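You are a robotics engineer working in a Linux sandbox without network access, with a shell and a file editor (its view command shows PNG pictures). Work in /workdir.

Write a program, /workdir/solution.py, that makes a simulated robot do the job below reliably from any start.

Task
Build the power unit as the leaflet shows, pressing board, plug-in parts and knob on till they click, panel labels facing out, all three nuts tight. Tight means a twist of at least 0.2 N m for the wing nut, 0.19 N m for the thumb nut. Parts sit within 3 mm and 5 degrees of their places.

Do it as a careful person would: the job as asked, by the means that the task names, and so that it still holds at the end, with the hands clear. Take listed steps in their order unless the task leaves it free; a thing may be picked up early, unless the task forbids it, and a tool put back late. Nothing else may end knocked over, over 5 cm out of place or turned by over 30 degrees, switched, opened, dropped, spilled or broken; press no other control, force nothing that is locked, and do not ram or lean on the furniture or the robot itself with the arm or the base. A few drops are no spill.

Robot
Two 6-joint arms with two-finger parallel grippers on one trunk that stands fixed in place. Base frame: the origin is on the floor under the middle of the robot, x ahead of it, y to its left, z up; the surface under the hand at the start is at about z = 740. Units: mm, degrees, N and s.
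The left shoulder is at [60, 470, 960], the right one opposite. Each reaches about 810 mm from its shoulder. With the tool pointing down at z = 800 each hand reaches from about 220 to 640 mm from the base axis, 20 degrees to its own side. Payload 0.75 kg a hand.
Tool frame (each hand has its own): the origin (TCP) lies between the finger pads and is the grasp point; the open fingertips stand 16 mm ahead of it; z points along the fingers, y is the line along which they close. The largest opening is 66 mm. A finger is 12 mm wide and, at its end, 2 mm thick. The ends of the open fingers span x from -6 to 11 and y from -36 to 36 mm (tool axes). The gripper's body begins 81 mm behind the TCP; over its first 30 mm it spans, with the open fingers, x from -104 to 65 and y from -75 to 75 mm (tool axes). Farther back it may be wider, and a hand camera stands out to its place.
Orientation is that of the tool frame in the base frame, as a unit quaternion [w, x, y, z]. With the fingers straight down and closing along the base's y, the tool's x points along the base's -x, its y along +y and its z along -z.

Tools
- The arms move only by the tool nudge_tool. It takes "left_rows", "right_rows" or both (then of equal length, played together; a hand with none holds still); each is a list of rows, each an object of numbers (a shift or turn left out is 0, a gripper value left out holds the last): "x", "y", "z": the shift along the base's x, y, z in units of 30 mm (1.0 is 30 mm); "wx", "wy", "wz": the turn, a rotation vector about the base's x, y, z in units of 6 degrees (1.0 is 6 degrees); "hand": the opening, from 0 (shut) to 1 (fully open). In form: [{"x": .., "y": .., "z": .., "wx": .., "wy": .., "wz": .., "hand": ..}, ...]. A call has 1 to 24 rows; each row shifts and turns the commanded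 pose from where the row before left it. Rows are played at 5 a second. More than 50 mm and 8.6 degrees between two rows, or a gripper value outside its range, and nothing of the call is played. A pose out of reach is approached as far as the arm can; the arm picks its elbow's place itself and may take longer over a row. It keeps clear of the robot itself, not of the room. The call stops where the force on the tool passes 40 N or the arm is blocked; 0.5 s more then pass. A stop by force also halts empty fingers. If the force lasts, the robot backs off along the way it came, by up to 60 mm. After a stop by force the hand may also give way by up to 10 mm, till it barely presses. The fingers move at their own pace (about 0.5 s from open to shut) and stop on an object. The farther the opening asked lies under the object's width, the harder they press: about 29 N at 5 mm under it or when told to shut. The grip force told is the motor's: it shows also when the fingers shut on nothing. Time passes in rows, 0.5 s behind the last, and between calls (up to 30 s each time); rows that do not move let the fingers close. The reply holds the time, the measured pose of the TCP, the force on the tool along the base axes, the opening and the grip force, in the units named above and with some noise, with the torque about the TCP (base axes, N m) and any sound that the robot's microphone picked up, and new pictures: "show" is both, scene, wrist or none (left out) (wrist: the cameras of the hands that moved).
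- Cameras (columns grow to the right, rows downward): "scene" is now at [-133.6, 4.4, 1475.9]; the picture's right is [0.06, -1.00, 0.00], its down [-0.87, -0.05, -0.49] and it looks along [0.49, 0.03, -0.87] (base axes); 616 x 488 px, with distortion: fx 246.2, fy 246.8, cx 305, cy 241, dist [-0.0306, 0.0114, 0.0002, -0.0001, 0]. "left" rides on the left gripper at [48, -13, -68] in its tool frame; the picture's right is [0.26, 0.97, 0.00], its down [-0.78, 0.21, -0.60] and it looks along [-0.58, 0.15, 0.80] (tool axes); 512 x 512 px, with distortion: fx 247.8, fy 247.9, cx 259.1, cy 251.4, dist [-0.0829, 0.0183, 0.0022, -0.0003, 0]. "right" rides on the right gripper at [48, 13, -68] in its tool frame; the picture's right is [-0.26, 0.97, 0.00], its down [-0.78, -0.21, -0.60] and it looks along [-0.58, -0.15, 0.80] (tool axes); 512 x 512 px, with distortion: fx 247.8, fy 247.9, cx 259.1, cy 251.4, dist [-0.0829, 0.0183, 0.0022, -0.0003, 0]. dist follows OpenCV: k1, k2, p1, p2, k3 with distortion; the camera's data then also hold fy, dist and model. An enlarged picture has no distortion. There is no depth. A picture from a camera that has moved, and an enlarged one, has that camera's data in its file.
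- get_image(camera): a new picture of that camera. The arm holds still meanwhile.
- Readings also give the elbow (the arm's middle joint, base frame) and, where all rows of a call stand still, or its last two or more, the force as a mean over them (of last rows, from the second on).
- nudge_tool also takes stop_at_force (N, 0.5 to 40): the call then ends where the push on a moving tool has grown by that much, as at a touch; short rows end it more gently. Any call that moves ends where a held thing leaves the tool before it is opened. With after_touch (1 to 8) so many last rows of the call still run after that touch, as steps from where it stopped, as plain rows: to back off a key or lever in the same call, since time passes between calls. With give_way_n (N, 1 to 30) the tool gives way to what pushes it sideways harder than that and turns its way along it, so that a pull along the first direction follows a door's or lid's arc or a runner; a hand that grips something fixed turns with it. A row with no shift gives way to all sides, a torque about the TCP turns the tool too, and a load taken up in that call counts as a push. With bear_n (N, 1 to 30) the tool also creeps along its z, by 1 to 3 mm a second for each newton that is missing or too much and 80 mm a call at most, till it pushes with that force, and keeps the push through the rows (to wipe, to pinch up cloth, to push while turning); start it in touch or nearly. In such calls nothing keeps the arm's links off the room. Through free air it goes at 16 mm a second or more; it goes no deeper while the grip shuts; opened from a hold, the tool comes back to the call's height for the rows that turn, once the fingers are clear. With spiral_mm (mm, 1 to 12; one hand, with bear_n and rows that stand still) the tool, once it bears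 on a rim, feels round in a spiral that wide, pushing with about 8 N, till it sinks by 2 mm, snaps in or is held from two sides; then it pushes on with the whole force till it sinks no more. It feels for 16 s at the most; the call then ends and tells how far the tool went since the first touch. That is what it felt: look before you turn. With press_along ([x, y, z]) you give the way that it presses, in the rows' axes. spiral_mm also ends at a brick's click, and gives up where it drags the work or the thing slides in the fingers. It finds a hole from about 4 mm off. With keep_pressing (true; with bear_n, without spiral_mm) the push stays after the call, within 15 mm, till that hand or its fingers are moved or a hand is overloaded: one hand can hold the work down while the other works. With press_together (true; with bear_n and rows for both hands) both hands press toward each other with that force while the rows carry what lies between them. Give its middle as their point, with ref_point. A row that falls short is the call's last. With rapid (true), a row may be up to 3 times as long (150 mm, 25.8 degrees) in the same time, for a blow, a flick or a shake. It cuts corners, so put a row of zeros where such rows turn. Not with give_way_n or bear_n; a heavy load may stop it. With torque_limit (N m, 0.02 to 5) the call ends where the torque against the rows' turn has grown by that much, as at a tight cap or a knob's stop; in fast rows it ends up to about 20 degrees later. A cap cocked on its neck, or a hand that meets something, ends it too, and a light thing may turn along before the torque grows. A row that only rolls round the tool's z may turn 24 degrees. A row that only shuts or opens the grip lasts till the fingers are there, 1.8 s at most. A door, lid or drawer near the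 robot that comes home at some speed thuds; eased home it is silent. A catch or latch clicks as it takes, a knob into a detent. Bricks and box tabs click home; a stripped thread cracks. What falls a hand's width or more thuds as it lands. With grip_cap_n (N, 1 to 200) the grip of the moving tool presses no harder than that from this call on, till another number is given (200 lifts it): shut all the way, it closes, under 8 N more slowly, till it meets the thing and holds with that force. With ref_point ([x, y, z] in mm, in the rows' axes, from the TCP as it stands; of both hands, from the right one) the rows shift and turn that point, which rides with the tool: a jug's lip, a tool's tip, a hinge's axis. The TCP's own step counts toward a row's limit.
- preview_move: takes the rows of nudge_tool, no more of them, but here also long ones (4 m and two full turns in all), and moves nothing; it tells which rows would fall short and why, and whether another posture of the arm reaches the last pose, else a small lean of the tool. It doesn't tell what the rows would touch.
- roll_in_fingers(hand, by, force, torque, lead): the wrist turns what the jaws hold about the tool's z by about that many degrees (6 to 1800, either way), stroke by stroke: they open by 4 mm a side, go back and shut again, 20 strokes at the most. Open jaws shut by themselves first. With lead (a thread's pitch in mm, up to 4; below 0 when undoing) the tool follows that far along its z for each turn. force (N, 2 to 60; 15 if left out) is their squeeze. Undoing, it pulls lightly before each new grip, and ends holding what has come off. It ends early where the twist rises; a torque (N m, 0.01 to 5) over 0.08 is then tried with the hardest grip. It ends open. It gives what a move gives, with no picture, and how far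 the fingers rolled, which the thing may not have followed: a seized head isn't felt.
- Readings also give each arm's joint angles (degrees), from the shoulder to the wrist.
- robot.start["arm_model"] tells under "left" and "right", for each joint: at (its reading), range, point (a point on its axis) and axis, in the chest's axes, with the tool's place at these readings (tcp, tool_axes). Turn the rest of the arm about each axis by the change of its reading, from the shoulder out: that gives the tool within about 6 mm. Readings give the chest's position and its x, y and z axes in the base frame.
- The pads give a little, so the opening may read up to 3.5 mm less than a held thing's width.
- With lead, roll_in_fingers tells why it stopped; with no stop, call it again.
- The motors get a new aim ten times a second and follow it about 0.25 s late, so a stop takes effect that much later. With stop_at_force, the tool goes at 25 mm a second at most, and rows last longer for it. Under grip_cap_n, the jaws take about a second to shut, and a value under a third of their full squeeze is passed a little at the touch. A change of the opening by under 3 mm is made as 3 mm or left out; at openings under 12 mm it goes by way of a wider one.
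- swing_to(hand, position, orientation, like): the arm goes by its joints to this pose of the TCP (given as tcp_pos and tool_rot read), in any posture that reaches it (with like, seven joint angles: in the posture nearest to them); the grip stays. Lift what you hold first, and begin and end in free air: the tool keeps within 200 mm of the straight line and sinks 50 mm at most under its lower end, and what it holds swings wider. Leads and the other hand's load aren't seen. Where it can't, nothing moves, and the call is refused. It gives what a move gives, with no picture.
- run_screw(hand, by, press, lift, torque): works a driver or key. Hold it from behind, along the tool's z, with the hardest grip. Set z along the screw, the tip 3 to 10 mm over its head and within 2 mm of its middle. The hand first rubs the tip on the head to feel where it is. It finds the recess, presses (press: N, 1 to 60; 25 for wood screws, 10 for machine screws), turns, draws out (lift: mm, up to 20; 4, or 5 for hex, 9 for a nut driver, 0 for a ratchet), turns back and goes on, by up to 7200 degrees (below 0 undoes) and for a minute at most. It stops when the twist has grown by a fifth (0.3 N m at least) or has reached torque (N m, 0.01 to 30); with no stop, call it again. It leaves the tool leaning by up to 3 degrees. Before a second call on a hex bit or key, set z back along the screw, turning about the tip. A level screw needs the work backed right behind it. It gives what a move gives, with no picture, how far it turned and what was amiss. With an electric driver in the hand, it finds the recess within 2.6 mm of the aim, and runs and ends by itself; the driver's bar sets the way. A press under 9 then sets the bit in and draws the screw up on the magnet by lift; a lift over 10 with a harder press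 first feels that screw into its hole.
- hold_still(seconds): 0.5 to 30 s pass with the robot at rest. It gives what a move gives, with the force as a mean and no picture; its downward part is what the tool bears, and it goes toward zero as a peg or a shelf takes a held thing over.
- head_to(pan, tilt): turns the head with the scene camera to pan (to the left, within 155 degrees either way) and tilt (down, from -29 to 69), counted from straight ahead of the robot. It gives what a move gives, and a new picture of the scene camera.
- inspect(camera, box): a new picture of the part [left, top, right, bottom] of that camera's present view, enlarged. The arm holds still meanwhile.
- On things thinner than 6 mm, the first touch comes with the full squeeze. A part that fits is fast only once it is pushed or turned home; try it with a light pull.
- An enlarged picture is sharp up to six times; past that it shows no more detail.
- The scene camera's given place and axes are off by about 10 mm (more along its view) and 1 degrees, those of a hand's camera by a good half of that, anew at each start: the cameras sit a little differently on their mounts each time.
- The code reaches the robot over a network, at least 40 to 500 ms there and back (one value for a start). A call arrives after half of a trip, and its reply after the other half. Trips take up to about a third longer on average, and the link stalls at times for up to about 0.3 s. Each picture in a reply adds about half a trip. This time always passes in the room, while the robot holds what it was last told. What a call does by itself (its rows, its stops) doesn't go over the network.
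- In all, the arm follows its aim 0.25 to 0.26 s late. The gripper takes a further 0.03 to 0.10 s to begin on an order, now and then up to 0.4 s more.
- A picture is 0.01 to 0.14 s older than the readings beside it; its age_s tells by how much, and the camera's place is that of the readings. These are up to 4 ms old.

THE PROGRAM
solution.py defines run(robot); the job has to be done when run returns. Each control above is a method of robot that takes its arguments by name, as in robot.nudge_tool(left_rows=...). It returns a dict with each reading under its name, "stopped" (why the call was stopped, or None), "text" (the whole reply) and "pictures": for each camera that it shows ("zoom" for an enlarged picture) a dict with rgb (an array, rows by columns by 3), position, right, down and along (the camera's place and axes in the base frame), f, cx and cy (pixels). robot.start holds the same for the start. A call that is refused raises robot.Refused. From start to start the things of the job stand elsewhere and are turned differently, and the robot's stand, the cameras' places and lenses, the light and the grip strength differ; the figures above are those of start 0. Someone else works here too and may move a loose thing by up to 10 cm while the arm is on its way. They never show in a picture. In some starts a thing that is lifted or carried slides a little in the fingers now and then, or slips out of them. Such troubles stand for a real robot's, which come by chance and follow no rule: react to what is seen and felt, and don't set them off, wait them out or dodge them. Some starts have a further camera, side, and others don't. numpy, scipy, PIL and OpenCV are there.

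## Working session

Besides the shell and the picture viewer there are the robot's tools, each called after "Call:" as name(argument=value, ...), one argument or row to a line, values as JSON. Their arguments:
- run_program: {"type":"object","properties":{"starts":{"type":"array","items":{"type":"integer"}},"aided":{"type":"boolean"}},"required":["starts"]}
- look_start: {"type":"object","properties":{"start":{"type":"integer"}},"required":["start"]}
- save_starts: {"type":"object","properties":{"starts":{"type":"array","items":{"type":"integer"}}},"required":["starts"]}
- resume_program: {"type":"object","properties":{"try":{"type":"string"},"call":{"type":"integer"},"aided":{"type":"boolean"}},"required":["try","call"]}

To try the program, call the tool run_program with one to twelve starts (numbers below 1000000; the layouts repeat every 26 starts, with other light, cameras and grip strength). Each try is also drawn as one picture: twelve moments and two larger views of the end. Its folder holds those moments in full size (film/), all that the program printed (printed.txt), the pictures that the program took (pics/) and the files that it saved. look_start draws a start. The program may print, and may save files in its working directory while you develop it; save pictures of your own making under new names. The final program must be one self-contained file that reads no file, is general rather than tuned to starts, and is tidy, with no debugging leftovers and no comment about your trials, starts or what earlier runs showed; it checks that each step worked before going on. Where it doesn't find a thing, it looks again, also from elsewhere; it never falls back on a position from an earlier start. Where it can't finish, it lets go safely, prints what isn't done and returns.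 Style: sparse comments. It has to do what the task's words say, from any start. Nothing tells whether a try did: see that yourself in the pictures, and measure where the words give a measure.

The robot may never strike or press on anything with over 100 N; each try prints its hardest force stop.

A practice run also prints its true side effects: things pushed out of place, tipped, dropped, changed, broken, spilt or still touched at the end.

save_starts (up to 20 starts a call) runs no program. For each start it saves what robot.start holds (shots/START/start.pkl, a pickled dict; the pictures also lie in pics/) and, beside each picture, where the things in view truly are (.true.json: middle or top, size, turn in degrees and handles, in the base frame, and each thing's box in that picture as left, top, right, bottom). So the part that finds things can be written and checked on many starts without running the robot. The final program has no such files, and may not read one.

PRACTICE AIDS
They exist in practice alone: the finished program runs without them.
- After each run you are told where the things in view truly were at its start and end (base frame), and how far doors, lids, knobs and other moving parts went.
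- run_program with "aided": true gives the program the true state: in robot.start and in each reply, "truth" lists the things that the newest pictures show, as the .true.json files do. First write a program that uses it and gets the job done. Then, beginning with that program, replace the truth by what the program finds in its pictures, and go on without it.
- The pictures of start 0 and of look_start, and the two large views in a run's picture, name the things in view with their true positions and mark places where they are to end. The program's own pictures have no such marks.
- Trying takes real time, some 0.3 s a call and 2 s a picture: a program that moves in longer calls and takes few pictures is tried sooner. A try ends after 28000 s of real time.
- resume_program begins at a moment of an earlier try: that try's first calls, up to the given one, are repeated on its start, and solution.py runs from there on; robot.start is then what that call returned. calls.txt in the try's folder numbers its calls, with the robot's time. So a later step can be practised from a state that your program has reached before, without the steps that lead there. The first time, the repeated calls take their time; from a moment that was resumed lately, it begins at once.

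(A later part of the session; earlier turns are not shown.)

```bash
cd /workdir && cat src/f_motion.py src/g_calibrate.py
```

```text
# ---------------------------------------------------------------- moving an arm with soft, sticky joints

STIFFNESS = np.array([43, 265, 227, 78, 37, 10.4]) * 1000
SAG = np.array([0, 0.133, 0.11, 0, 0, 0]) * DEG / 1000
PLAY = np.array([0.12, 0.0, 0.3, 0.2, 0.15, 0.22]) * DEG
OPENING = 66.0
DOWN = ry(np.pi)
PARK = np.array([0, -20, 115, 0, 85, 0]) * DEG


class Trouble(Exception):
    """A step did not go as planned."""


class Arm:
    def __init__(self, robot, side):
        self.robot, self.side, self.shoulder = robot, side, shift(SHOULDERS[side])
        self.heard, self.balance = "", np.ones(3, np.float32)
        self.note(robot.start)
        self.kin = Kinematics(side)
        self.aim = self.q + self.lead(self.q, 0)
        self.goal = self.q

    def nominal(self, q):
        return chain(self.shoulder, q)[-1]

    def note(self, reply):
        q = np.delete(reply[self.side + "_joint angles"], 2) * DEG
        q[[0, 3, 5]] *= -1 if self.side == "left" else 1
        frames = chain(self.shoulder, q)
        J = jacobian(frames, frames[-1, :3, 3])[:3]
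        miss = reply[self.side + "_tcp_pos"] - frames[-1, :3, 3]
        self.reply, self.q = reply, q + J.T @ np.linalg.solve(J @ J.T + 250 ** 2 * np.eye(3), miss)
        self.width = reply[self.side + "_width"]
        self.force = np.array(reply[self.side + "_ft_force"])
        self.heard += reply["text"].lower()

    @property
    def tool(self):
        return self.kin.tool(self.q)

    def lead(self, q, way):
        """How far the aim lies ahead of joints that move this way."""
        torque = gravity(chain(self.shoulder, q))
        return way * (PLAY + (0, 0.1 * DEG / 1000 * max(torque[1], 2000), 0, 0, 0, 0)) - SAG * torque

    def play(self, path, width=None, free=True, push=None, **options):
        """Lead the joints through the path, a row each. `push` gives a force for each row."""
        rows, last, T = [], self.q if free else self.goal, self.nominal(self.aim)
        rest = self.lead(last, 0)
        way = np.clip((self.aim - last - rest) / (self.lead(last, 1) - rest), -1, 1)
        for i, q in enumerate(path):
            way = np.clip(way + (q - last) / (0.03 * DEG), -1, 1)
            self.aim = q + self.lead(q, way)
            if push is not None:
                frames = chain(self.kin.base, q + self.kin.bent(q))
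                self.aim += push[i] @ jacobian(frames, apply(frames[-1], (0, 0, TIP)))[:3] / STIFFNESS
            last, before, T = q, T, self.nominal(self.aim)
            step = offset(before, T) / np.repeat((30, 6 * DEG), 3)
            rows.append(dict(zip(("x", "y", "z", "wx", "wy", "wz"), step.tolist())))
        if width is not None:
            rows[0]["hand"] = float(np.clip(width / OPENING, 0, 1))
        self.goal = last
        for i in range(0, len(rows), 24):
            self.note(self.robot.nudge_tool(**{self.side + "_rows": rows[i:i + 24]}, **options))
            if self.reply["stopped"]:
                self.aim, self.goal = self.q + self.lead(self.q, 0), self.q
                return self.reply["stopped"]
        if free:
            self.aim = self.q + self.lead(self.q, way)

    def paced(self, path, speed=40.0):
        """The dense joint path in rows of at most `speed` mm, easing in and out."""
        path = np.array(path)
        poses = [self.nominal(q) for q in path]
        steps = np.array([offset(a, b) for a, b in zip(poses, poses[1:])])
        length = np.r_[0, np.cumsum(np.maximum(norm(steps[:, :3], axis=1) / speed, norm(steps[:, 3:], axis=1) / (7.4 * DEG)))]
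        n = int(length[-1] + 1) + (length[-1] > 0.5)
        pace = np.minimum(np.minimum(np.arange(n), np.arange(n)[::-1]) + 0.5, 1)
        at = np.cumsum(pace) / pace.sum() * length[-1]
        return np.array([np.interp(at, length, joint) for joint in path.T]).T

    def follow(self, path, width=None, speed=40.0):
        if self.play(self.paced(path, speed), width):
            raise Trouble("the arm was stopped on its way")

    def swing(self, q, width=None):
        self.follow(np.linspace(self.q, q, 20), width)

    def line(self, start, end, step):
        d = offset(start, end)
        n = int(max(norm(d[:3]) / step, norm(d[3:]) / (6 * DEG))) + 1
        return [self.kin.joints(moved(start, d * k / n)) for k in range(1, n + 1)]

    def slide(self, T, speed=12.0, width=None):
        if self.play(self.line(self.tool, T, speed), width):
            raise Trouble("the hand was stopped")

    def miss(self, T, points):
        """How far sideways these points of the tool are from where T puts them."""
        return norm((apply(T, points) - apply(self.tool, points))[..., :2], axis=-1).max()

    def lower(self, T, points, within):
        """Comes down on T in shrinking steps, so that the joints' friction stays the same."""
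        for attempt in range(3):
            if attempt:
                self.slide(raised(T, 6))
            height = self.tool[2, 3] - T[2, 3]
            for stop in (14, 4, 1.5):
                if height > 2 * stop and (stop == 4 or self.miss(T, points) > within * (1 if stop < 4 else 3)):
                    self.slide(raised(T, stop))
            self.slide(T, 4)
            if self.miss(T, points) < within:
                break

    def travel(self, T, relief, width=None, load=np.zeros((0, 3))):
        """Takes the hand and its load over everything to T."""
        points = np.vstack([hand_at(self.width), hand_at(width or 0), load])
        ends = np.array([self.q, self.kin.joints(T)])
        drawn_in = np.where((1, 0, 0, 0, 0, 1), ends, PARK)
        for straight, corners in ((True, ends), (False, ends), (False, [ends[0], *drawn_in, ends[1]])):
            way = [q for a, b in zip(corners, corners[1:])
                   for q in np.linspace(a, b, 3 + int((abs(b - a) * (30, 30, 25, 12, 12, 8)).max()))]
            poses = np.array([self.kin.tool(q) for q in way])
            if straight:
                poses[:, :3, 3] = np.linspace(poses[0, :3, 3], T[:3, 3], len(poses))
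            lift = np.maximum(relief.lift(posed(poses, points)) + 16, 0)
            z = np.pad(poses[:, 2, 3] + np.minimum(lift, 170), 1)
            z = np.max([z[2:], z[1:-1], z[:-2]], 0)
            poses[:, 2, 3] = np.minimum(np.maximum.accumulate(z), np.maximum.accumulate(z[::-1])[::-1])
            path = np.array([self.q, *self.line(self.tool, poses[0], 15), *map(self.kin.joints, poses[1:]),
                             *self.line(poses[-1], T, 15)])
            if lift.max() < 170 and slack(path).min() > -4 * DEG and abs(np.diff(path, axis=0)).max() < 25 * DEG:
                break
        if poses[0, 2, 3] > self.tool[2, 3] + 25:
            start = len(self.line(self.tool, poses[0], 15))
            self.follow(path[:start + 1], speed=25)
            path = np.vstack([self.q, path[start:]])
        self.follow(path, width, 30 if len(load) else 40)

    def close_view(self, points, margin):
        """An enlarged picture of these points and `margin` mm around them."""
        lens = self.robot.start["pictures"][self.side]
        p = apply(inv(self.tool @ self.kin.eye), points)
        p[:, 2] = np.maximum(p[:, 2], 0.6 * norm(p[:, :2], axis=1))
        K = np.array([[lens["f"], 0, lens["cx"]], [0, lens["f"], lens["cy"]], [0, 0, 1]])
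        pixels = np.clip(cv2.projectPoints(p, 0 * UP, 0 * UP, K, np.array(lens.get("dist", [0] * 5), float))[0][:, 0], 0, 512)
        half = np.clip(np.ptp(pixels, axis=0).max() / 2 + margin * lens["f"] / p[:, 2].mean(), 55, 256)
        middle = np.clip((pixels.min(0) + pixels.max(0)) / 2, half, 512 - half)
        return self.picture([*(middle - half), *(middle + half)] if half < 215 else None)

    def picture(self, box=None):
        if box is None:
            picture = self.robot.get_image(camera=self.side)["pictures"][self.side]
        else:
            picture = self.robot.inspect(camera=self.side, box=[int(b) for b in box])["pictures"]["zoom"]
        view = View(picture)
        view.arm, view.width = self, self.width
        view.q = joints_for(inv(self.shoulder) @ view.read @ inv(MOUNTS[self.side]))
        return self.locate(view)

    def locate(self, view):
        view.tool = self.kin.tool(view.q)
        view.pose, view.hand = view.tool @ self.kin.eye, finger_bodies(view.tool, view.width)
        return view


# ---------------------------------------------------------------- learning the arms' errors from pictures

def finger_mask(view, margin=3):
    """True where the fingers leave the picture free."""
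    v, u = np.mgrid[1.5:view.size[1]:4, 1.5:view.size[0]:4]
    free = cast(view.hand, view.pose[:3, 3], view.rays(np.c_[u.ravel(), v.ravel()]))[3] < 0
    free = cv2.erode(np.uint8(free.reshape(u.shape)), np.ones((margin, margin)))
    return cv2.resize(free, tuple(view.size)) > 0


def find_mount(arm, views):
    """Sets the camera's place on the hand by the fingers in its pictures."""
    shapes, alone = {}, []
    for view in views:
        width = round(view.width)
        if width not in shapes:
            shapes[width] = Shape([s.at(T) for shape, T in finger_bodies(np.eye(4), view.width) for s in shape.solids])
        alone.append(view.copy(MOUNTS[arm.side]))
        alone[-1].shape = shapes[width]
    prior = spread(4, 4, 0.5, 0.5)
    lightest = sorted(alone, key=lambda view: -view.rgb[170:].mean())[:3]
    tries = [fit(lightest, lightest[0].shape, shift(depth * MOUNTS[arm.side][:3, 2]), prior, search=14, count=250)
             for depth in (-9, -4.5, 0, 4.5, 9)]
    found = max(tries, key=lambda f: f.score)
    for catch in (2.5, 1):
        found = fit(alone, alone[0].shape, np.eye(4), prior, catch=catch, count=400, start=found.pose)
    arm.kin.mount = inv(found.pose) @ MOUNTS[arm.side]
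    return found.score


def match_features(views):
    """Rows of two view numbers and the rays, in camera axes, to a feature that both show."""
    sift, found, rows = cv2.SIFT_create(900, contrastThreshold=0.02), [], []
    for view in views:
        keys, d = sift.detectAndCompute(cv2.cvtColor(view.rgb, cv2.COLOR_RGB2GRAY), np.uint8(finger_mask(view, 7)))
        pixels = np.array([k.pt for k in keys]).reshape(-1, 2) - 0.25
        d = np.sqrt(d / d.sum(1, keepdims=True)) if len(keys) > 2 else None
        found.append((unit(np.c_[(pixels - view.c) / view.f, np.ones(len(keys))]), d))
    for (i, (rays_i, d_i)), (j, (rays_j, d_j)) in combinations(enumerate(found), 2):
        if d_i is not None and d_j is not None:
            alike = d_i @ d_j.T
            best, (second, first) = alike.argmax(1), np.partition(alike, -2, axis=1)[:, -2:].T
            sure = (1 - first < 0.5 * (1 - second)) & (alike.argmax(0)[best] == np.arange(len(best)))
            rows += [(i, j, *a, *b) for a, b in zip(rays_i[sure], rays_j[best[sure]])]
    return np.array(rows)


def calibrate(arms, views, matches, scales, sightings=()):
    """Adjusts the arms' errors till matched rays meet and sighted things stand on the bench.
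    A sighting is a list of (view number, pose from the camera, information) and the thing's pose."""
    size, arms = len(Kinematics.SPREAD), list(arms)
    unit_error, (i, j) = np.tile(Kinematics.SPREAD, 2), matches[:, :2].T.astype(int)
    crowd = np.bincount(i * len(views) + j)[i * len(views) + j]
    for scale in np.array(scales) * DEG:
        T, D = np.zeros((len(views), 4, 4)), np.zeros((len(views), 6, 2, size))
        for k, view in enumerate(views):
            T[k], D[k, :, arms.index(view.arm)] = view.arm.kin.camera(view.q)
        D = D.reshape(len(views), 6, -1) * unit_error
        a = np.einsum("nij,nj->ni", T[i, :3, :3], matches[:, 2:5])
        b = np.einsum("nij,nj->ni", T[j, :3, :3], matches[:, 5:])
        base = T[j, :3, 3] - T[i, :3, 3]
        normal, ta, bt = np.cross(a, b), np.cross(base, a), np.cross(b, base)
        length = np.sqrt((ta ** 2 + bt ** 2).sum(1, keepdims=True) + 1)
        miss = (normal * base).sum(1, keepdims=True) / length
        slope = normal - miss * (np.cross(a, ta) + np.cross(bt, b)) / length
        A = (np.einsum("ni,nij->nj", np.c_[-slope, np.cross(a, bt)], D[i])
             + np.einsum("ni,nij->nj", np.c_[slope, np.cross(b, ta)], D[j])) / length
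        weighted = A * 0.3 / (1 + crowd[:, None] / 40) / scale ** 2 / (1 + (miss / scale) ** 2) ** 2
        errors = np.concatenate([arm.kin.errors for arm in arms]) / unit_error
        H, g = weighted.T @ A + np.eye(2 * size), weighted.T @ miss[:, 0] + errors
        for seen, pose in sightings:
            h = np.zeros((2 * size + 4, 2 * size + 4))
            for k, relative, info in seen:
                X = T[k] @ relative
                motion = np.vstack([D[k, :3] - skew(X[:3, 3] - T[k, :3, 3]) @ D[k, 3:], D[k, 3:]])
                B = np.c_[motion, offset(pose, X), np.eye(6)[:, (0, 1, 5)]]
                h += B.T @ info @ B
            h = h[:-3, :-3] - h[:-3, -3:] @ np.linalg.solve(h[-3:, -3:] + 1e-3 * np.eye(3), h[-3:, :-3])
            H, g = H + h[:-1, :-1], g + h[:-1, -1]
        for arm, e in zip(arms, np.split((errors - np.linalg.solve(H, g)) * unit_error, 2)):
            arm.kin.errors = e
    for view in views:
        view.arm.locate(view)
    return float(np.mean(abs(miss) < 0.3 * DEG))


def sightings_of(views, shape, T, others):
    seen = []
    for k, view in enumerate(views):
        if view.inside(view.project(apply(T, shape.middle)), -60) and view.scale(T[:3, 3]) > 0.55:
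            f = fit(view, shape, T, spread(8, 8, 3, 3), others, catch=4, count=400)
            if f.score > 0.55 and f.count > 40:
                seen.append((k, inv(view.pose) @ f.pose, blunt(f.info, spread(0.3, 0.5, 0.25, 0.15))))
            view.blurred = {}
    return seen, shift(*T[:2, 3], BENCH) @ rz(heading(T[:, 0]))
```

```bash
cd /workdir && cat src/h_find.py src/i_things.py src/j_plan.py
```

```text
# ---------------------------------------------------------------- finding things by their colours

def likeness_table():
    """For each colour code, how much it looks like each colour of the palette in any shade."""
    look = (np.indices((32, 32, 32)).reshape(3, -1).T * 8 + 3.5) @ OPPONENT.T
    tint, own = look[:, None, 1:] / (look[:, None, :1] + 0.12), LOOKS[:, 1:] / (LOOKS[:, :1] + 0.12)
    strength = norm(own, axis=1)
    paler = ((tint - own) * unit(own)).sum(2)
    aside = norm(tint - own - paler[..., None] * unit(own), axis=2)
    shade = np.log((look[:, :1] + 0.1) / (LOOKS[:, 0] + 0.1))
    off = ((paler / (0.15 + 0.2 * np.maximum(strength - 0.4, 0))) ** 2 + (aside / (0.14 + 0.03 * strength)) ** 2
           + (np.maximum(abs(shade + 0.17) - 0.38, 0) / 0.15) ** 2)
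    return np.float32(np.vstack([1 / (1 + (off / 2.5) ** 2), np.zeros(len(LOOKS))]))


LIKENESS = likeness_table()
HIDDEN = len(LIKENESS) - 1


def colour_codes(view):
    """The picture's colours, balanced by the blue of the bench, with the fingers hidden."""
    if view.codes is None:
        r, g, b = sample = np.float32(view.rgb[::4, ::4]).reshape(-1, 3).T + 1
        blue = (abs((b - r) / (b + r) - 0.25) < 0.12) & (abs(g - 0.45 * r - 0.55 * b) < 0.06 * g) & (g > 60)
        if blue.mean() > 0.06:
            view.arm.balance = np.float32(PALETTE["bench"] / np.median(sample[:, blue], 1))
        level = np.uint16(np.minimum(cv2.GaussianBlur(view.rgb, (0, 0), 0.6) * view.arm.balance, 255)) >> 3
        view.codes = np.where(finger_mask(view), level @ np.uint16([1024, 32, 1]), np.uint16(HIDDEN))
    return view.codes


def codes_at(view, codes, points):
    pixels = view.project(points)
    u, v = np.moveaxis(np.clip(np.rint(pixels), 0, view.size - 1).astype(int), -1, 0)
    return np.where(view.inside(pixels, 1), codes[v, u], HIDDEN)


def pixels_on(view, shape, T, count, margin=0.0):
    corners = view.project(apply(T, shape.corners))
    low, high = (np.clip(c, 0, view.size - 1) for c in (corners.min(0) - margin, corners.max(0) + margin))
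    step = max(1, int(np.sqrt(np.prod(high - low) / count)))
    return np.mgrid[int(low[0]):int(high[0]) + 1:step, int(low[1]):int(high[1]) + 1:step].reshape(2, -1).T


def agreement(views, shape, T, others=()):
    """The share of the shape's pixels that have its colours."""
    good, total = 0.0, 10.0
    for view in views:
        pixels = pixels_on(view, shape, T, 500)
        _, colour, _, who = cast([(shape, T), *others], view.pose[:3, 3], view.rays(pixels))
        codes = colour_codes(view)[pixels[:, 1], pixels[:, 0]]
        shown = (who == 0) & (codes != HIDDEN)
        good, total = good + LIKENESS[codes[shown], colour[shown]].sum(), total + shown.sum()
    return good / total


def rests(shape, sides):
    """The poses in which the shape lies on z = 0 with one of these sides (x, y, z; X, Y, Z opposite) up."""
    poses, faces = [], ConvexHull(shape.corners).equations
    for side in sides:
        up = np.eye(3)["xyz".index(side.lower())] * (1 if side.islower() else -1)
        face = faces[np.argmax((faces[:, :3] @ up) / (faces[:, :3] @ shape.middle + faces[:, 3]))]
        T = np.eye(4)
        if side != "z":
            T[:3, :3] = Rotation.align_vectors(UP, -face[:3])[0].as_matrix()
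            T[:3, 3] = -np.r_[apply(T, shape.middle)[:2], apply(T, shape.corners)[:, 2].min()]
        poses.append(T)
    return poses


def disk(radius):
    return cv2.getStructuringElement(cv2.MORPH_ELLIPSE, (2 * radius + 1,) * 2)


def grown(mask, cells):
    return (cv2.dilate if cells > 0 else cv2.erode)(np.uint8(mask), disk(abs(cells))) > 0


class Finder:
    """Searches a set of views for things that lie on the bench."""

    CELLS = np.moveaxis(np.mgrid[140:900:4, -700:1000:4], 0, -1).astype(float)

    def __init__(self, views):
        self.views, self.known, self.sweeps = views, [], {}
        self.codes = [colour_codes(view).copy() for view in views]
        self.random = np.random.default_rng(0)
        share, seen = self.sweep(0, LIKENESS[:, COLOUR["bench"]])
        self.bare = (share > 0.45) & (seen > 0.3)

    def bench(self):
        """The cells of the bench, and those of them that large things cover or hide."""
        _, labels, stats, _ = cv2.connectedComponentsWithStats(cv2.morphologyEx(np.uint8(self.bare), cv2.MORPH_OPEN, disk(2)))
        open_top, top = np.uint8(labels == 1 + stats[1:, 4].argmax()), np.zeros(labels.shape, np.uint8)
        cv2.fillConvexPoly(top, cv2.convexHull(cv2.findNonZero(open_top)), 1)
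        return top > 0, open_top > 0

    def covered(self):
        """The cells under the things that are explained."""
        eye = np.array([500, 150, 1e5])
        points = np.c_[self.CELLS.reshape(-1, 2), np.full(self.CELLS.size // 2, BENCH)]
        return cast(self.known, eye, unit(points - eye))[3].reshape(self.bare.shape) >= 0

    def sweep(self, z, table):
        """For each cell of the plane z over the bench, the mean of the table over the views that show it."""
        if z not in self.sweeps:
            points, layers = np.dstack([self.CELLS, np.full(self.CELLS.shape[:2], BENCH + z)]).reshape(-1, 3), []
            for view in self.views:
                pixels, to = view.project(points), points - view.pose[:3, 3]
                cells = np.flatnonzero(view.inside(pixels, 1) & (-to[:, 2] > 0.45 * norm(to, axis=1)))
                weight = np.minimum(-to[cells, 2] / norm(to[cells], axis=1) ** 2 * 400, 1.5)
                layers.append((cells, np.int32(np.rint(pixels[cells]) @ (1, view.size[0])), np.float32(weight)))
            self.sweeps[z] = layers
        total, seen = np.zeros((2, self.CELLS.size // 2), np.float32)
        for codes, (cells, pixels, weight) in zip(self.codes, self.sweeps[z]):
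            codes = codes.ravel()[pixels]
            total[cells] += weight * table[codes]
            seen[cells] += weight * (codes != HIDDEN)
        return (total / (seen + 0.3)).reshape(self.CELLS.shape[:2]), seen.reshape(self.CELLS.shape[:2])

    def explain(self, shape, T, wholly=False):
        """Hides the pixels that this thing accounts for."""
        self.known.append((shape, T))
        for view, codes in zip(self.views, self.codes):
            v, u = np.mgrid[1.5:view.size[1]:4, 1.5:view.size[0]:4]
            _, colour, _, who = cast([(shape, T)], view.pose[:3, 3], view.rays(np.c_[u.ravel(), v.ravel()]))
            for c in np.unique(colour[who == 0]):
                area = cv2.dilate(np.uint8((who == 0) & (colour == c)).reshape(u.shape), np.ones((3, 3)))
                area = cv2.resize(area, tuple(view.size), interpolation=cv2.INTER_NEAREST) > 0
                codes[area] = np.where(wholly | (LIKENESS[codes[area], c] > 0.15), HIDDEN, codes[area])

    def best_views(self, shape, T, count):
        points = apply(T, shape.middle + np.vstack([np.eye(3), -np.eye(3)]) * (shape.high - shape.low) * 0.35)
        worth = [np.mean(codes_at(view, codes, points) != HIDDEN) ** 2 * view.scale(points.mean(0))
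                 for view, codes in zip(self.views, self.codes)]
        return [i for i in np.argsort(worth)[:-count - 1:-1] if worth[i] > 0.25 * max(worth)]

    def peaks(self, shape, points, colours, area, count):
        shares = np.bincount(colours, minlength=len(LOOKS)) / len(colours)
        share = self.sweep(int(np.clip(round(np.median(points[:, 2]) / 8), 0, 3)) * 8,
                           (LIKENESS * np.sqrt(shares / shares.max())).max(1))[0] * area
        size = np.sqrt(points[:, :2].std(0).prod()) / 4
        heat = cv2.GaussianBlur(share, (0, 0), size) - 0.7 * cv2.GaussianBlur(share, (0, 0), 2.5 * size)
        least = max(0.4 * heat.max(), 0.03)
        while count and heat.max() > least:
            peak = self.CELLS.reshape(-1, 2)[heat.argmax()]
            heat[norm(self.CELLS - peak, axis=2) < 1.2 * shape.radius] = 0
            count -= 1
            yield peak

    def lay(self, shape, rest, surface, peak):
        """The place and turn near the peak in which the surface's colours are matched best."""
        points, normals, colours = surface
        middle = np.r_[points[:, :2].mean(0), 0]
        chosen = self.best_views(shape, shift(np.r_[peak, BENCH] - middle) @ rest, 7)
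        weights = np.bincount(colours)[colours] ** -0.3
        wide = np.array([0.2 * shape.radius + 2] * 2 + [0.4])
        tries = np.c_[peak + wide[:2] * self.random.normal(size=(300, 2)) * 0.6, np.linspace(0, 2 * np.pi, 300)]
        for narrow in (0.5, 0.3, 0.15, 0.07, 0):
            R = Rotation.from_rotvec(tries[:, 2:] * UP).as_matrix().transpose(0, 2, 1)
            world = (points - middle) @ R + np.c_[tries[:, :2], np.full(len(R), BENCH)][:, None]
            good, total = 0.0, 0.2 * weights.sum()
            for i in chosen:
                codes = codes_at(self.views[i], self.codes[i], world)
                facing = weights * (((normals @ R) * (self.views[i].pose[:3, 3] - world)).sum(2) > 20)
                good += (LIKENESS[codes, colours] * facing).sum(1)
                total += (np.where(codes == HIDDEN, 0.15, 1) * facing).sum(1)
            score = good / total + np.zeros(len(tries))
            best = tries[np.argsort(-score)[:12]]
            tries = np.repeat(best, 10, 0) + narrow * wide * self.random.normal(size=(120, 3))
            tries[::10] = best
        return score.max(), shift(*best[0, :2], BENCH) @ rz(best[0, 2]) @ shift(-middle) @ rest

    def surface(self, shape, rest):
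        found = []
        for a in np.arange(5) * 72 * DEG + 0.3:
            eye = 1000 * np.array([np.cos(a), np.sin(a), 1.3])
            rays = unit(apply(rest, self.random.uniform(shape.low - 3, shape.high + 3, (45, 3))) - eye)
            depth, colour, normal, who = cast([(shape, rest)], eye, rays)
            found.append((eye + rays[who == 0] * depth[who == 0, None], normal[who == 0], colour[who == 0]))
        return [np.concatenate(x) for x in zip(*found)]

    def find(self, shape, lying, area, turns=(0,)):
        """Fits of the shape in the cells of the area, the best first."""
        laid = []
        for rest in lying:
            surface = self.surface(shape, rest)
            laid += [self.lay(shape, rest, surface, peak) for peak in self.peaks(shape, surface[0], surface[2], area, 5)]
        laid.sort(key=lambda x: -x[0])
        found = []
        for (score, T), a in product(laid[:3 + len(lying)], turns):
            T = about(apply(T, shape.middle), rz(a)) @ T
            views = [self.views[i] for i in self.best_views(shape, T, 4)]
            if views and score > 0.7 * laid[0][0]:
                f = fit(views, shape, T, spread(15, 1.5, 0.3, 20), self.known, catch=3 + shape.radius / 15, count=250)
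                f.score = float(np.sqrt(f.score * agreement(views, shape, f.pose, self.known)))
                found.append(f)
        return sorted(found, key=lambda f: -f.score)


def find_leaflet(views, matches):
    """The leaflet's pose, from the leaning plane on which most of the matched features lie."""
    T, (i, j) = np.array([view.pose for view in views]), matches[:, :2].T.astype(int)
    a, b = np.einsum("nij,nj->ni", T[i, :3, :3], matches[:, 2:5]), np.einsum("nij,nj->ni", T[j, :3, :3], matches[:, 5:])
    base, normal = T[j, :3, 3] - T[i, :3, 3], np.cross(a, b)
    points = T[i, :3, 3] + a * ((np.cross(base, b) * normal).sum(1) / (norm(normal, axis=1) ** 2 + 1e-9))[:, None]
    points = points[(abs((unit(normal) * base).sum(1)) < 1.5) & (norm(normal, axis=1) > 0.15)
                    & (abs(points - (700, 150, BENCH + 180)) < (300, 600, 160)).all(1)] - BENCH * UP
    best = []
    for yaw in np.arange(-45, 45, 0.5) * DEG:
        p = apply(rz(-yaw), points)
        p[:, 0] -= p[:, 2] / np.tan(LEAFLET_LEAN)
        near = abs(p[:, None, 0] - p[:, 0]) < 3
        if near.sum(1).max(initial=0) > len(best):
            best, facing = p[near[near.sum(1).argmax()]], yaw
    if len(best) > 30:
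        return rz(facing) @ shift(best[:, 0].mean(), np.percentile(best[:, 1], (1, 99)).mean(), BENCH)


# ---------------------------------------------------------------- how parts are gripped, and where they go

PAD = np.array([3.7, 0.0, 14.0])
YAWS = 24


def hand_points(fine):
    """Points on the shut hand's underside in tool axes, and how far each moves per mm of opening."""
    points = []
    for side, d in product((-1, 1), (0, 3, 6, 10, 14, 19, 25, 32, 40, 49, 59, 70) if fine else (0, 18, 40, 65)):
        gap = 5.5 if fine else 20
        xs = np.linspace(-1.3 - 0.364 * d, 8.7 + 0.218 * d + 8 * (d > 55), 2 + int((10 + 0.6 * d) / gap))
        ys = np.linspace(1.65 + 0.377 * d, 0.1 * d, 1 + int(0.28 * d / gap + 0.5))
        points += [(x, side * y, TIP - d, side / 2) for x in xs for y in ys]
    for x0, x1, half, z in ((-24, 24, 82, -75), (40, 58, 22, -68), (65, 66, 25, -81), (-110, -40, 25, -88), (-112, -110, 25, -135)):
        points += [(x, y, z, 0) for x in np.linspace(x0, x1, 1 + round((x1 - x0) / 22))
                   for y in np.linspace(-half, half, 1 + round(half / 11))]
    points = np.array(points)
    return points[:, :3], points[:, 3:] * (0, 1, 0)


HAND_POINTS = {fine: hand_points(fine) for fine in (False, True)}


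def hand_at(width, fine=False):
    points, motion = HAND_POINTS[fine]
    return points + np.asarray(width)[..., None, None] * motion


class Kind:
    """A sort of part. A pinch is the closing axis, the width there and the point between the pads.
    `same` and `alike` count the turns about z that leave the part as it is, or nearly so."""

    def __init__(self, name, pinches, same=1, alike=1, lying="z", fallen="", most=140):
        self.name, self.shape, self.round = name, SHAPES[name], same == YAWS
        self.same = np.array([rz(2 * np.pi * k / same) for k in range(same)])
        self.twins = [rz(2 * np.pi * k / alike) for k in range(alike)]
        self.lying, self.rests = rests(self.shape, lying), rests(self.shape, lying + fallen)
        grasps = []
        for (axis, width, point), flip, lean in product(pinches, (0, 180)[:1 + same % 2], range(-most, most + 1, 10)):
            G = shift(point) @ rz((90 * (axis == "x") + flip) * DEG) @ ry(lean * DEG) @ DOWN @ shift(-PAD)
            if self.shape.distance(apply(G, hand_at(width + 3, True))).min() > 0.3:
                grasps.append((G, width))
        self.grasps, self.widths = np.array([g[0] for g in grasps]), np.array([g[1] for g in grasps])
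        low, high = self.shape.low, self.shape.high
        xs, ys = (np.linspace(low[k], high[k], 2 + int((high[k] - low[k]) / 18)) for k in (0, 1))
        self.hull = np.array(list(product(xs, ys, (low[2], high[2])[:1 + (self.shape.radius < 50)])))
        if self.round:
            self.hull[:, :2] *= np.minimum(1, high[0] / (norm(self.hull[:, :2], axis=1, keepdims=True) + 1e-9))


KINDS = {kind.name: kind for kind in (
    Kind("chassis", []),
    Kind("rack", []),
    Kind("fuse holder", []),
    Kind("lid", [("y", 13, (0, 0, 21))], most=40),
    Kind("board", [("x", 22, (-4.7, 2, 16)), ("y", 22, (-4.7, 2, 14))], most=40),
    Kind("front panel", [("y", 2, (0, 0, 49))], alike=2, most=30),
    Kind("rear panel", [("y", 2, (0, 0, 49))], alike=2, most=30),
    Kind("fuse", [("y", 14, (0, 0, 7))], same=2, most=40),
    Kind("transformer", [("y", 54, (0, 0, 18))], same=YAWS, fallen="x"),
    Kind("seat", [("y", 20, (0, 0, 9.5))], same=YAWS, most=40),
    Kind("relay", [("x", 20, (0, 0, 20)), ("y", 28, (0, 0, 20))], alike=2, lying="zxy"),
    Kind("capacitor", [("x", 23.5, (0, 0, 29)), ("y", 23.5, (0, 0, 29))], alike=4, lying="zx"),
    Kind("terminal block", [("x", 40, (0, 0, 16)), ("y", 14, (0, 0, 16))], alike=2, lying="zy", fallen="xZ"),
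    Kind("knob", [("y", 24, (0, 0, 9))], same=YAWS, fallen="x"),
    Kind("choke", [("x", 25, (0, 0, 14)), ("y", 25, (0, 0, 14))], alike=2, fallen="xy"),
    Kind("thumb nut", [("y", 25.5, (0, 0, 7))], same=YAWS, most=40),
    Kind("disc", [("y", 46, (0, 0, 5.5))], same=YAWS, most=30),
    Kind("fan", [("x", 15, (0, 0, 38)), ("y", 50, (0, 0, 38))], alike=2, fallen="x"),
    Kind("heat sink", [("x", 50, (0, 0, 21)), ("y", 30, (0, 0, 21))], same=2, fallen="xy"),
    Kind("wing nut", [("x", 34, (0, 0, 10))], same=2, most=30))}


class Site:
    """A part's place on its host. The part meets the host `entry` mm above it."""

    def __init__(self, part, host, place, entry, clicks=False, torque=0.0):
        self.part, self.host, self.pose, self.entry = part, host, shift(place), entry
        self.clicks, self.torque = clicks, torque


STEPS = [
    Site("seat", "chassis", (-80, 34, 6), 53),
    Site("board", "chassis", (40, 0, 11), 9, clicks=True),
    Site("transformer", "chassis", (-80, 34, 9), 12),
    Site("disc", "chassis", (-80, 34, 39), 20),
    Site("wing nut", "chassis", (-80, 34, 48), 11, torque=0.2),
    Site("choke", "board", (-48, -38, 2), 6, clicks=True),
    Site("capacitor", "board", (-50, 2, 2), 6, clicks=True),
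    Site("capacitor", "board", (-50, 40, 2), 6, clicks=True),
    Site("heat sink", "board", (34, 40, 2), 6, clicks=True),
    Site("relay", "board", (-6, -42, 2), 6, clicks=True),
    Site("fuse", "board", (43, -8, 7), 9, clicks=True),
    Site("fuse", "board", (43, -40, 7), 9, clicks=True),
    Site("terminal block", "chassis", (70, -98, 6), 6, clicks=True),
    Site("fan", "chassis", (-80, -40, 6), 16),
    Site("front panel", "chassis", (0, -75, 6), 62),
    Site("rear panel", "chassis", (0, 75, 6), 62),
    Site("lid", "chassis", (0, 0, 68), 15),
    Site("knob", "lid", (70, -48, 4), 12.5, clicks=True),
    Site("thumb nut", "chassis", (-126, 0, 70), 13, torque=0.19),
    Site("thumb nut", "chassis", (126, 0, 70), 13, torque=0.19)]


class Thing:
    """A thing in the room; once built in, it rides on its host."""

    def __init__(self, name, pose):
        self.name, self.kind, self.shape = name, KINDS[name], SHAPES[name]
        self.host, self.local = None, pose
        self.votes = np.zeros(len(self.kind.twins))

    @property
    def pose(self):
        return self.host.pose @ self.local if self.host else self.local

    @pose.setter
    def pose(self, T):
        if self.host:
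            self.host.pose = T @ inv(self.local)
        else:
            self.local = T

    @property
    def middle(self):
        return apply(self.pose, self.shape.middle)


# ---------------------------------------------------------------- planning

ROBOT = Shape([block(0, 160, -700, 1000, 0, 145, "grey")])
LEAFLET_STAIRS = Shape([block(x, 220, -222, 222, 0, (x + 6) * np.tan(LEAFLET_LEAN), "white") for x in range(-4, 150, 6)])


def posed(poses, points):
    return points @ np.swapaxes(poses[..., :3, :3], -1, -2) + poses[..., None, :3, 3]


def raised(T, height):
    return shift(0, 0, height) @ T


class Relief:
    """Heights over the bench in cells of 1 mm, widened by 10 mm and, for fine checks, by 2 mm."""

    CORNER = np.array([0, -750, BENCH])

    def __init__(self, bodies):
        self.maps = np.zeros((2, 1800, 1050), np.uint8)
        solids = [apply(T, np.vstack([s.bottom, s.top])) - self.CORNER for shape, T in bodies for s in shape.solids]
        for p in sorted(solids, key=lambda p: p[:, 2].max()):
            outline, height = cv2.convexHull(np.int32(p[:, :2] * 8)), int(np.clip(p[:, 2].max() + 0.8, 1, 255))
            for layer, margin in zip(self.maps, (10, 2)):
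                cv2.fillConvexPoly(layer, outline, height, shift=3)
                cv2.polylines(layer, [outline], True, height, 2 * margin, shift=3)

    def height(self, points, fine=False):
        x, y = np.moveaxis(np.clip(points[..., :2] - self.CORNER[:2] + 0.5, 0, (1049, 1799)).astype(int), -1, 0)
        height = self.maps[np.int8(fine), y, x]
        return np.where(height == 255, 1000.0, height)

    def lift(self, points, fine=False):
        """How far the points have to rise to be clear."""
        return (BENCH + self.height(points, fine) - points[..., 2]).max(-1)

    def pinch(self, tools, widths, fine=False):
        """The same for the hand; its body is given more room than its fingers."""
        points = hand_at(widths, fine)
        body = HAND_POINTS[fine][1][:, 1] == 0
        return self.lift(posed(tools, points) - np.where(body, 7, 1)[:, None] * UP, fine & ~body)


class Route:
    """The cheapest ways for a part to its goal, with stops on the bench to change hand or grip."""

    def __init__(self, arms, kind, relief, goals):
        self.arms, self.kind, self.relief, self.goals = arms, kind, relief, goals
        self.stops, self.worth = np.zeros((0, len(kind.same), 4, 4)), np.zeros(0)
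        self.ahead = 3 * self.costs(goals, kind.grasps, kind.widths, True).min(0)

    def costs(self, poses, grasps, widths, tight, askew=0.15):
        """The cost of holding the part at each pose, with each arm, by each grasp."""
        table = np.full((len(poses), len(self.arms), len(grasps)), np.inf, np.float32)
        up = poses[:, 2, :3] @ grasps[:, :3, :3]
        pairs = np.argwhere((abs(up[..., 1]) < askew) & (up[..., 2] < -np.cos(53 * DEG)))
        for k in range(0, len(pairs), 1500):
            g, p = pairs[k:k + 1500].T
            tools = poses[p] @ grasps[g]
            cost = np.array([arm.kin.strain(tools) for arm in self.arms]).T
            near = np.isfinite(cost).any(1)
            g, p, tools, cost = g[near], p[near], tools[near], cost[near]
            extra = np.where(self.relief.pinch(tools, widths[g] + 6) > 0, np.inf, 0)
            if tight:
                i = np.flatnonzero(extra)
                for room, price in ((5, 0.3), (10, 0.1)):
                    extra[i[self.relief.pinch(tools[i], widths[g[i]] + room, True) < 0]] = price
            tilt = np.arccos(np.clip(-tools[:, 2, 2], -1, 1))
            table[p, :, g] = cost + (extra + 0.3 * tilt + 1.2 * tilt ** 2 + 5 * tools[:, 2, 1] ** 2)[:, None]
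        return table

    def add_stops(self, spots, rests, barred):
        """Lets the part be set down at these spots, in these rests, where `barred` is flat."""
        kind = self.kind
        turned = np.array([rz(2 * np.pi * k / YAWS) @ rest for rest in rests
                           for k in range(YAWS // len(kind.same) if abs(rest[2, 2]) > 0.9 else YAWS)])
        stops = []
        for spot in spots:
            poses = shift(*spot, BENCH) @ turned
            points = posed(poses, kind.hull)
            stops += list(poses[(self.relief.height(points) + barred.height(points)).max(1) == 0])
        self.stops = np.reshape(stops, (-1, 1, 4, 4)) @ kind.same
        table = self.costs(self.stops.reshape(-1, 4, 4), kind.grasps, kind.widths, False)
        table = table.reshape(*self.stops.shape[:2], *table.shape[1:]).min(1)
        for _ in range(5):
            self.worth = 1 + (table + self.ahead).min((1, 2))
            self.ahead = np.minimum(self.ahead, (table + self.worth[:, None, None]).min(0, initial=np.inf))
        self.table = table

    def only_aside(self):
        """Makes the next stop on the bench the end of the route."""
        self.goals, self.worth = self.goals[:0], np.minimum(self.worth, 8)
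        self.ahead = (self.table + self.worth[:, None, None]).min(0, initial=np.inf)

    def pick(self, pose):
        """The whole cost from this pose, and the arm, grasp and width to begin with."""
        kind = self.kind
        total = self.costs(pose @ kind.same, kind.grasps, kind.widths, True, 0.45) + self.ahead
        s, a, g = np.unravel_index(total.argmin(), total.shape)
        return total[s, a, g], self.arms[a], kind.same[s] @ kind.grasps[g], kind.widths[g]

    def put(self, arm, grasp, width):
        """The cost of the best pose for the part held so, that pose, and whether it is the goal."""
        a, held = self.arms.index(arm), (grasp[None], np.array([width]))
        stops = self.stops.reshape(-1, 4, 4)
        total = np.r_[3 * self.costs(self.goals, *held, True, 0.3)[:, a, 0],
                      self.costs(stops, *held, False, 0.4)[:, a, 0] + np.repeat(self.worth, len(self.kind.same)), np.inf]
        best = total.argmin()
        return total[best], np.concatenate([self.goals, stops, [np.eye(4)]])[best], best < len(self.goals)
```

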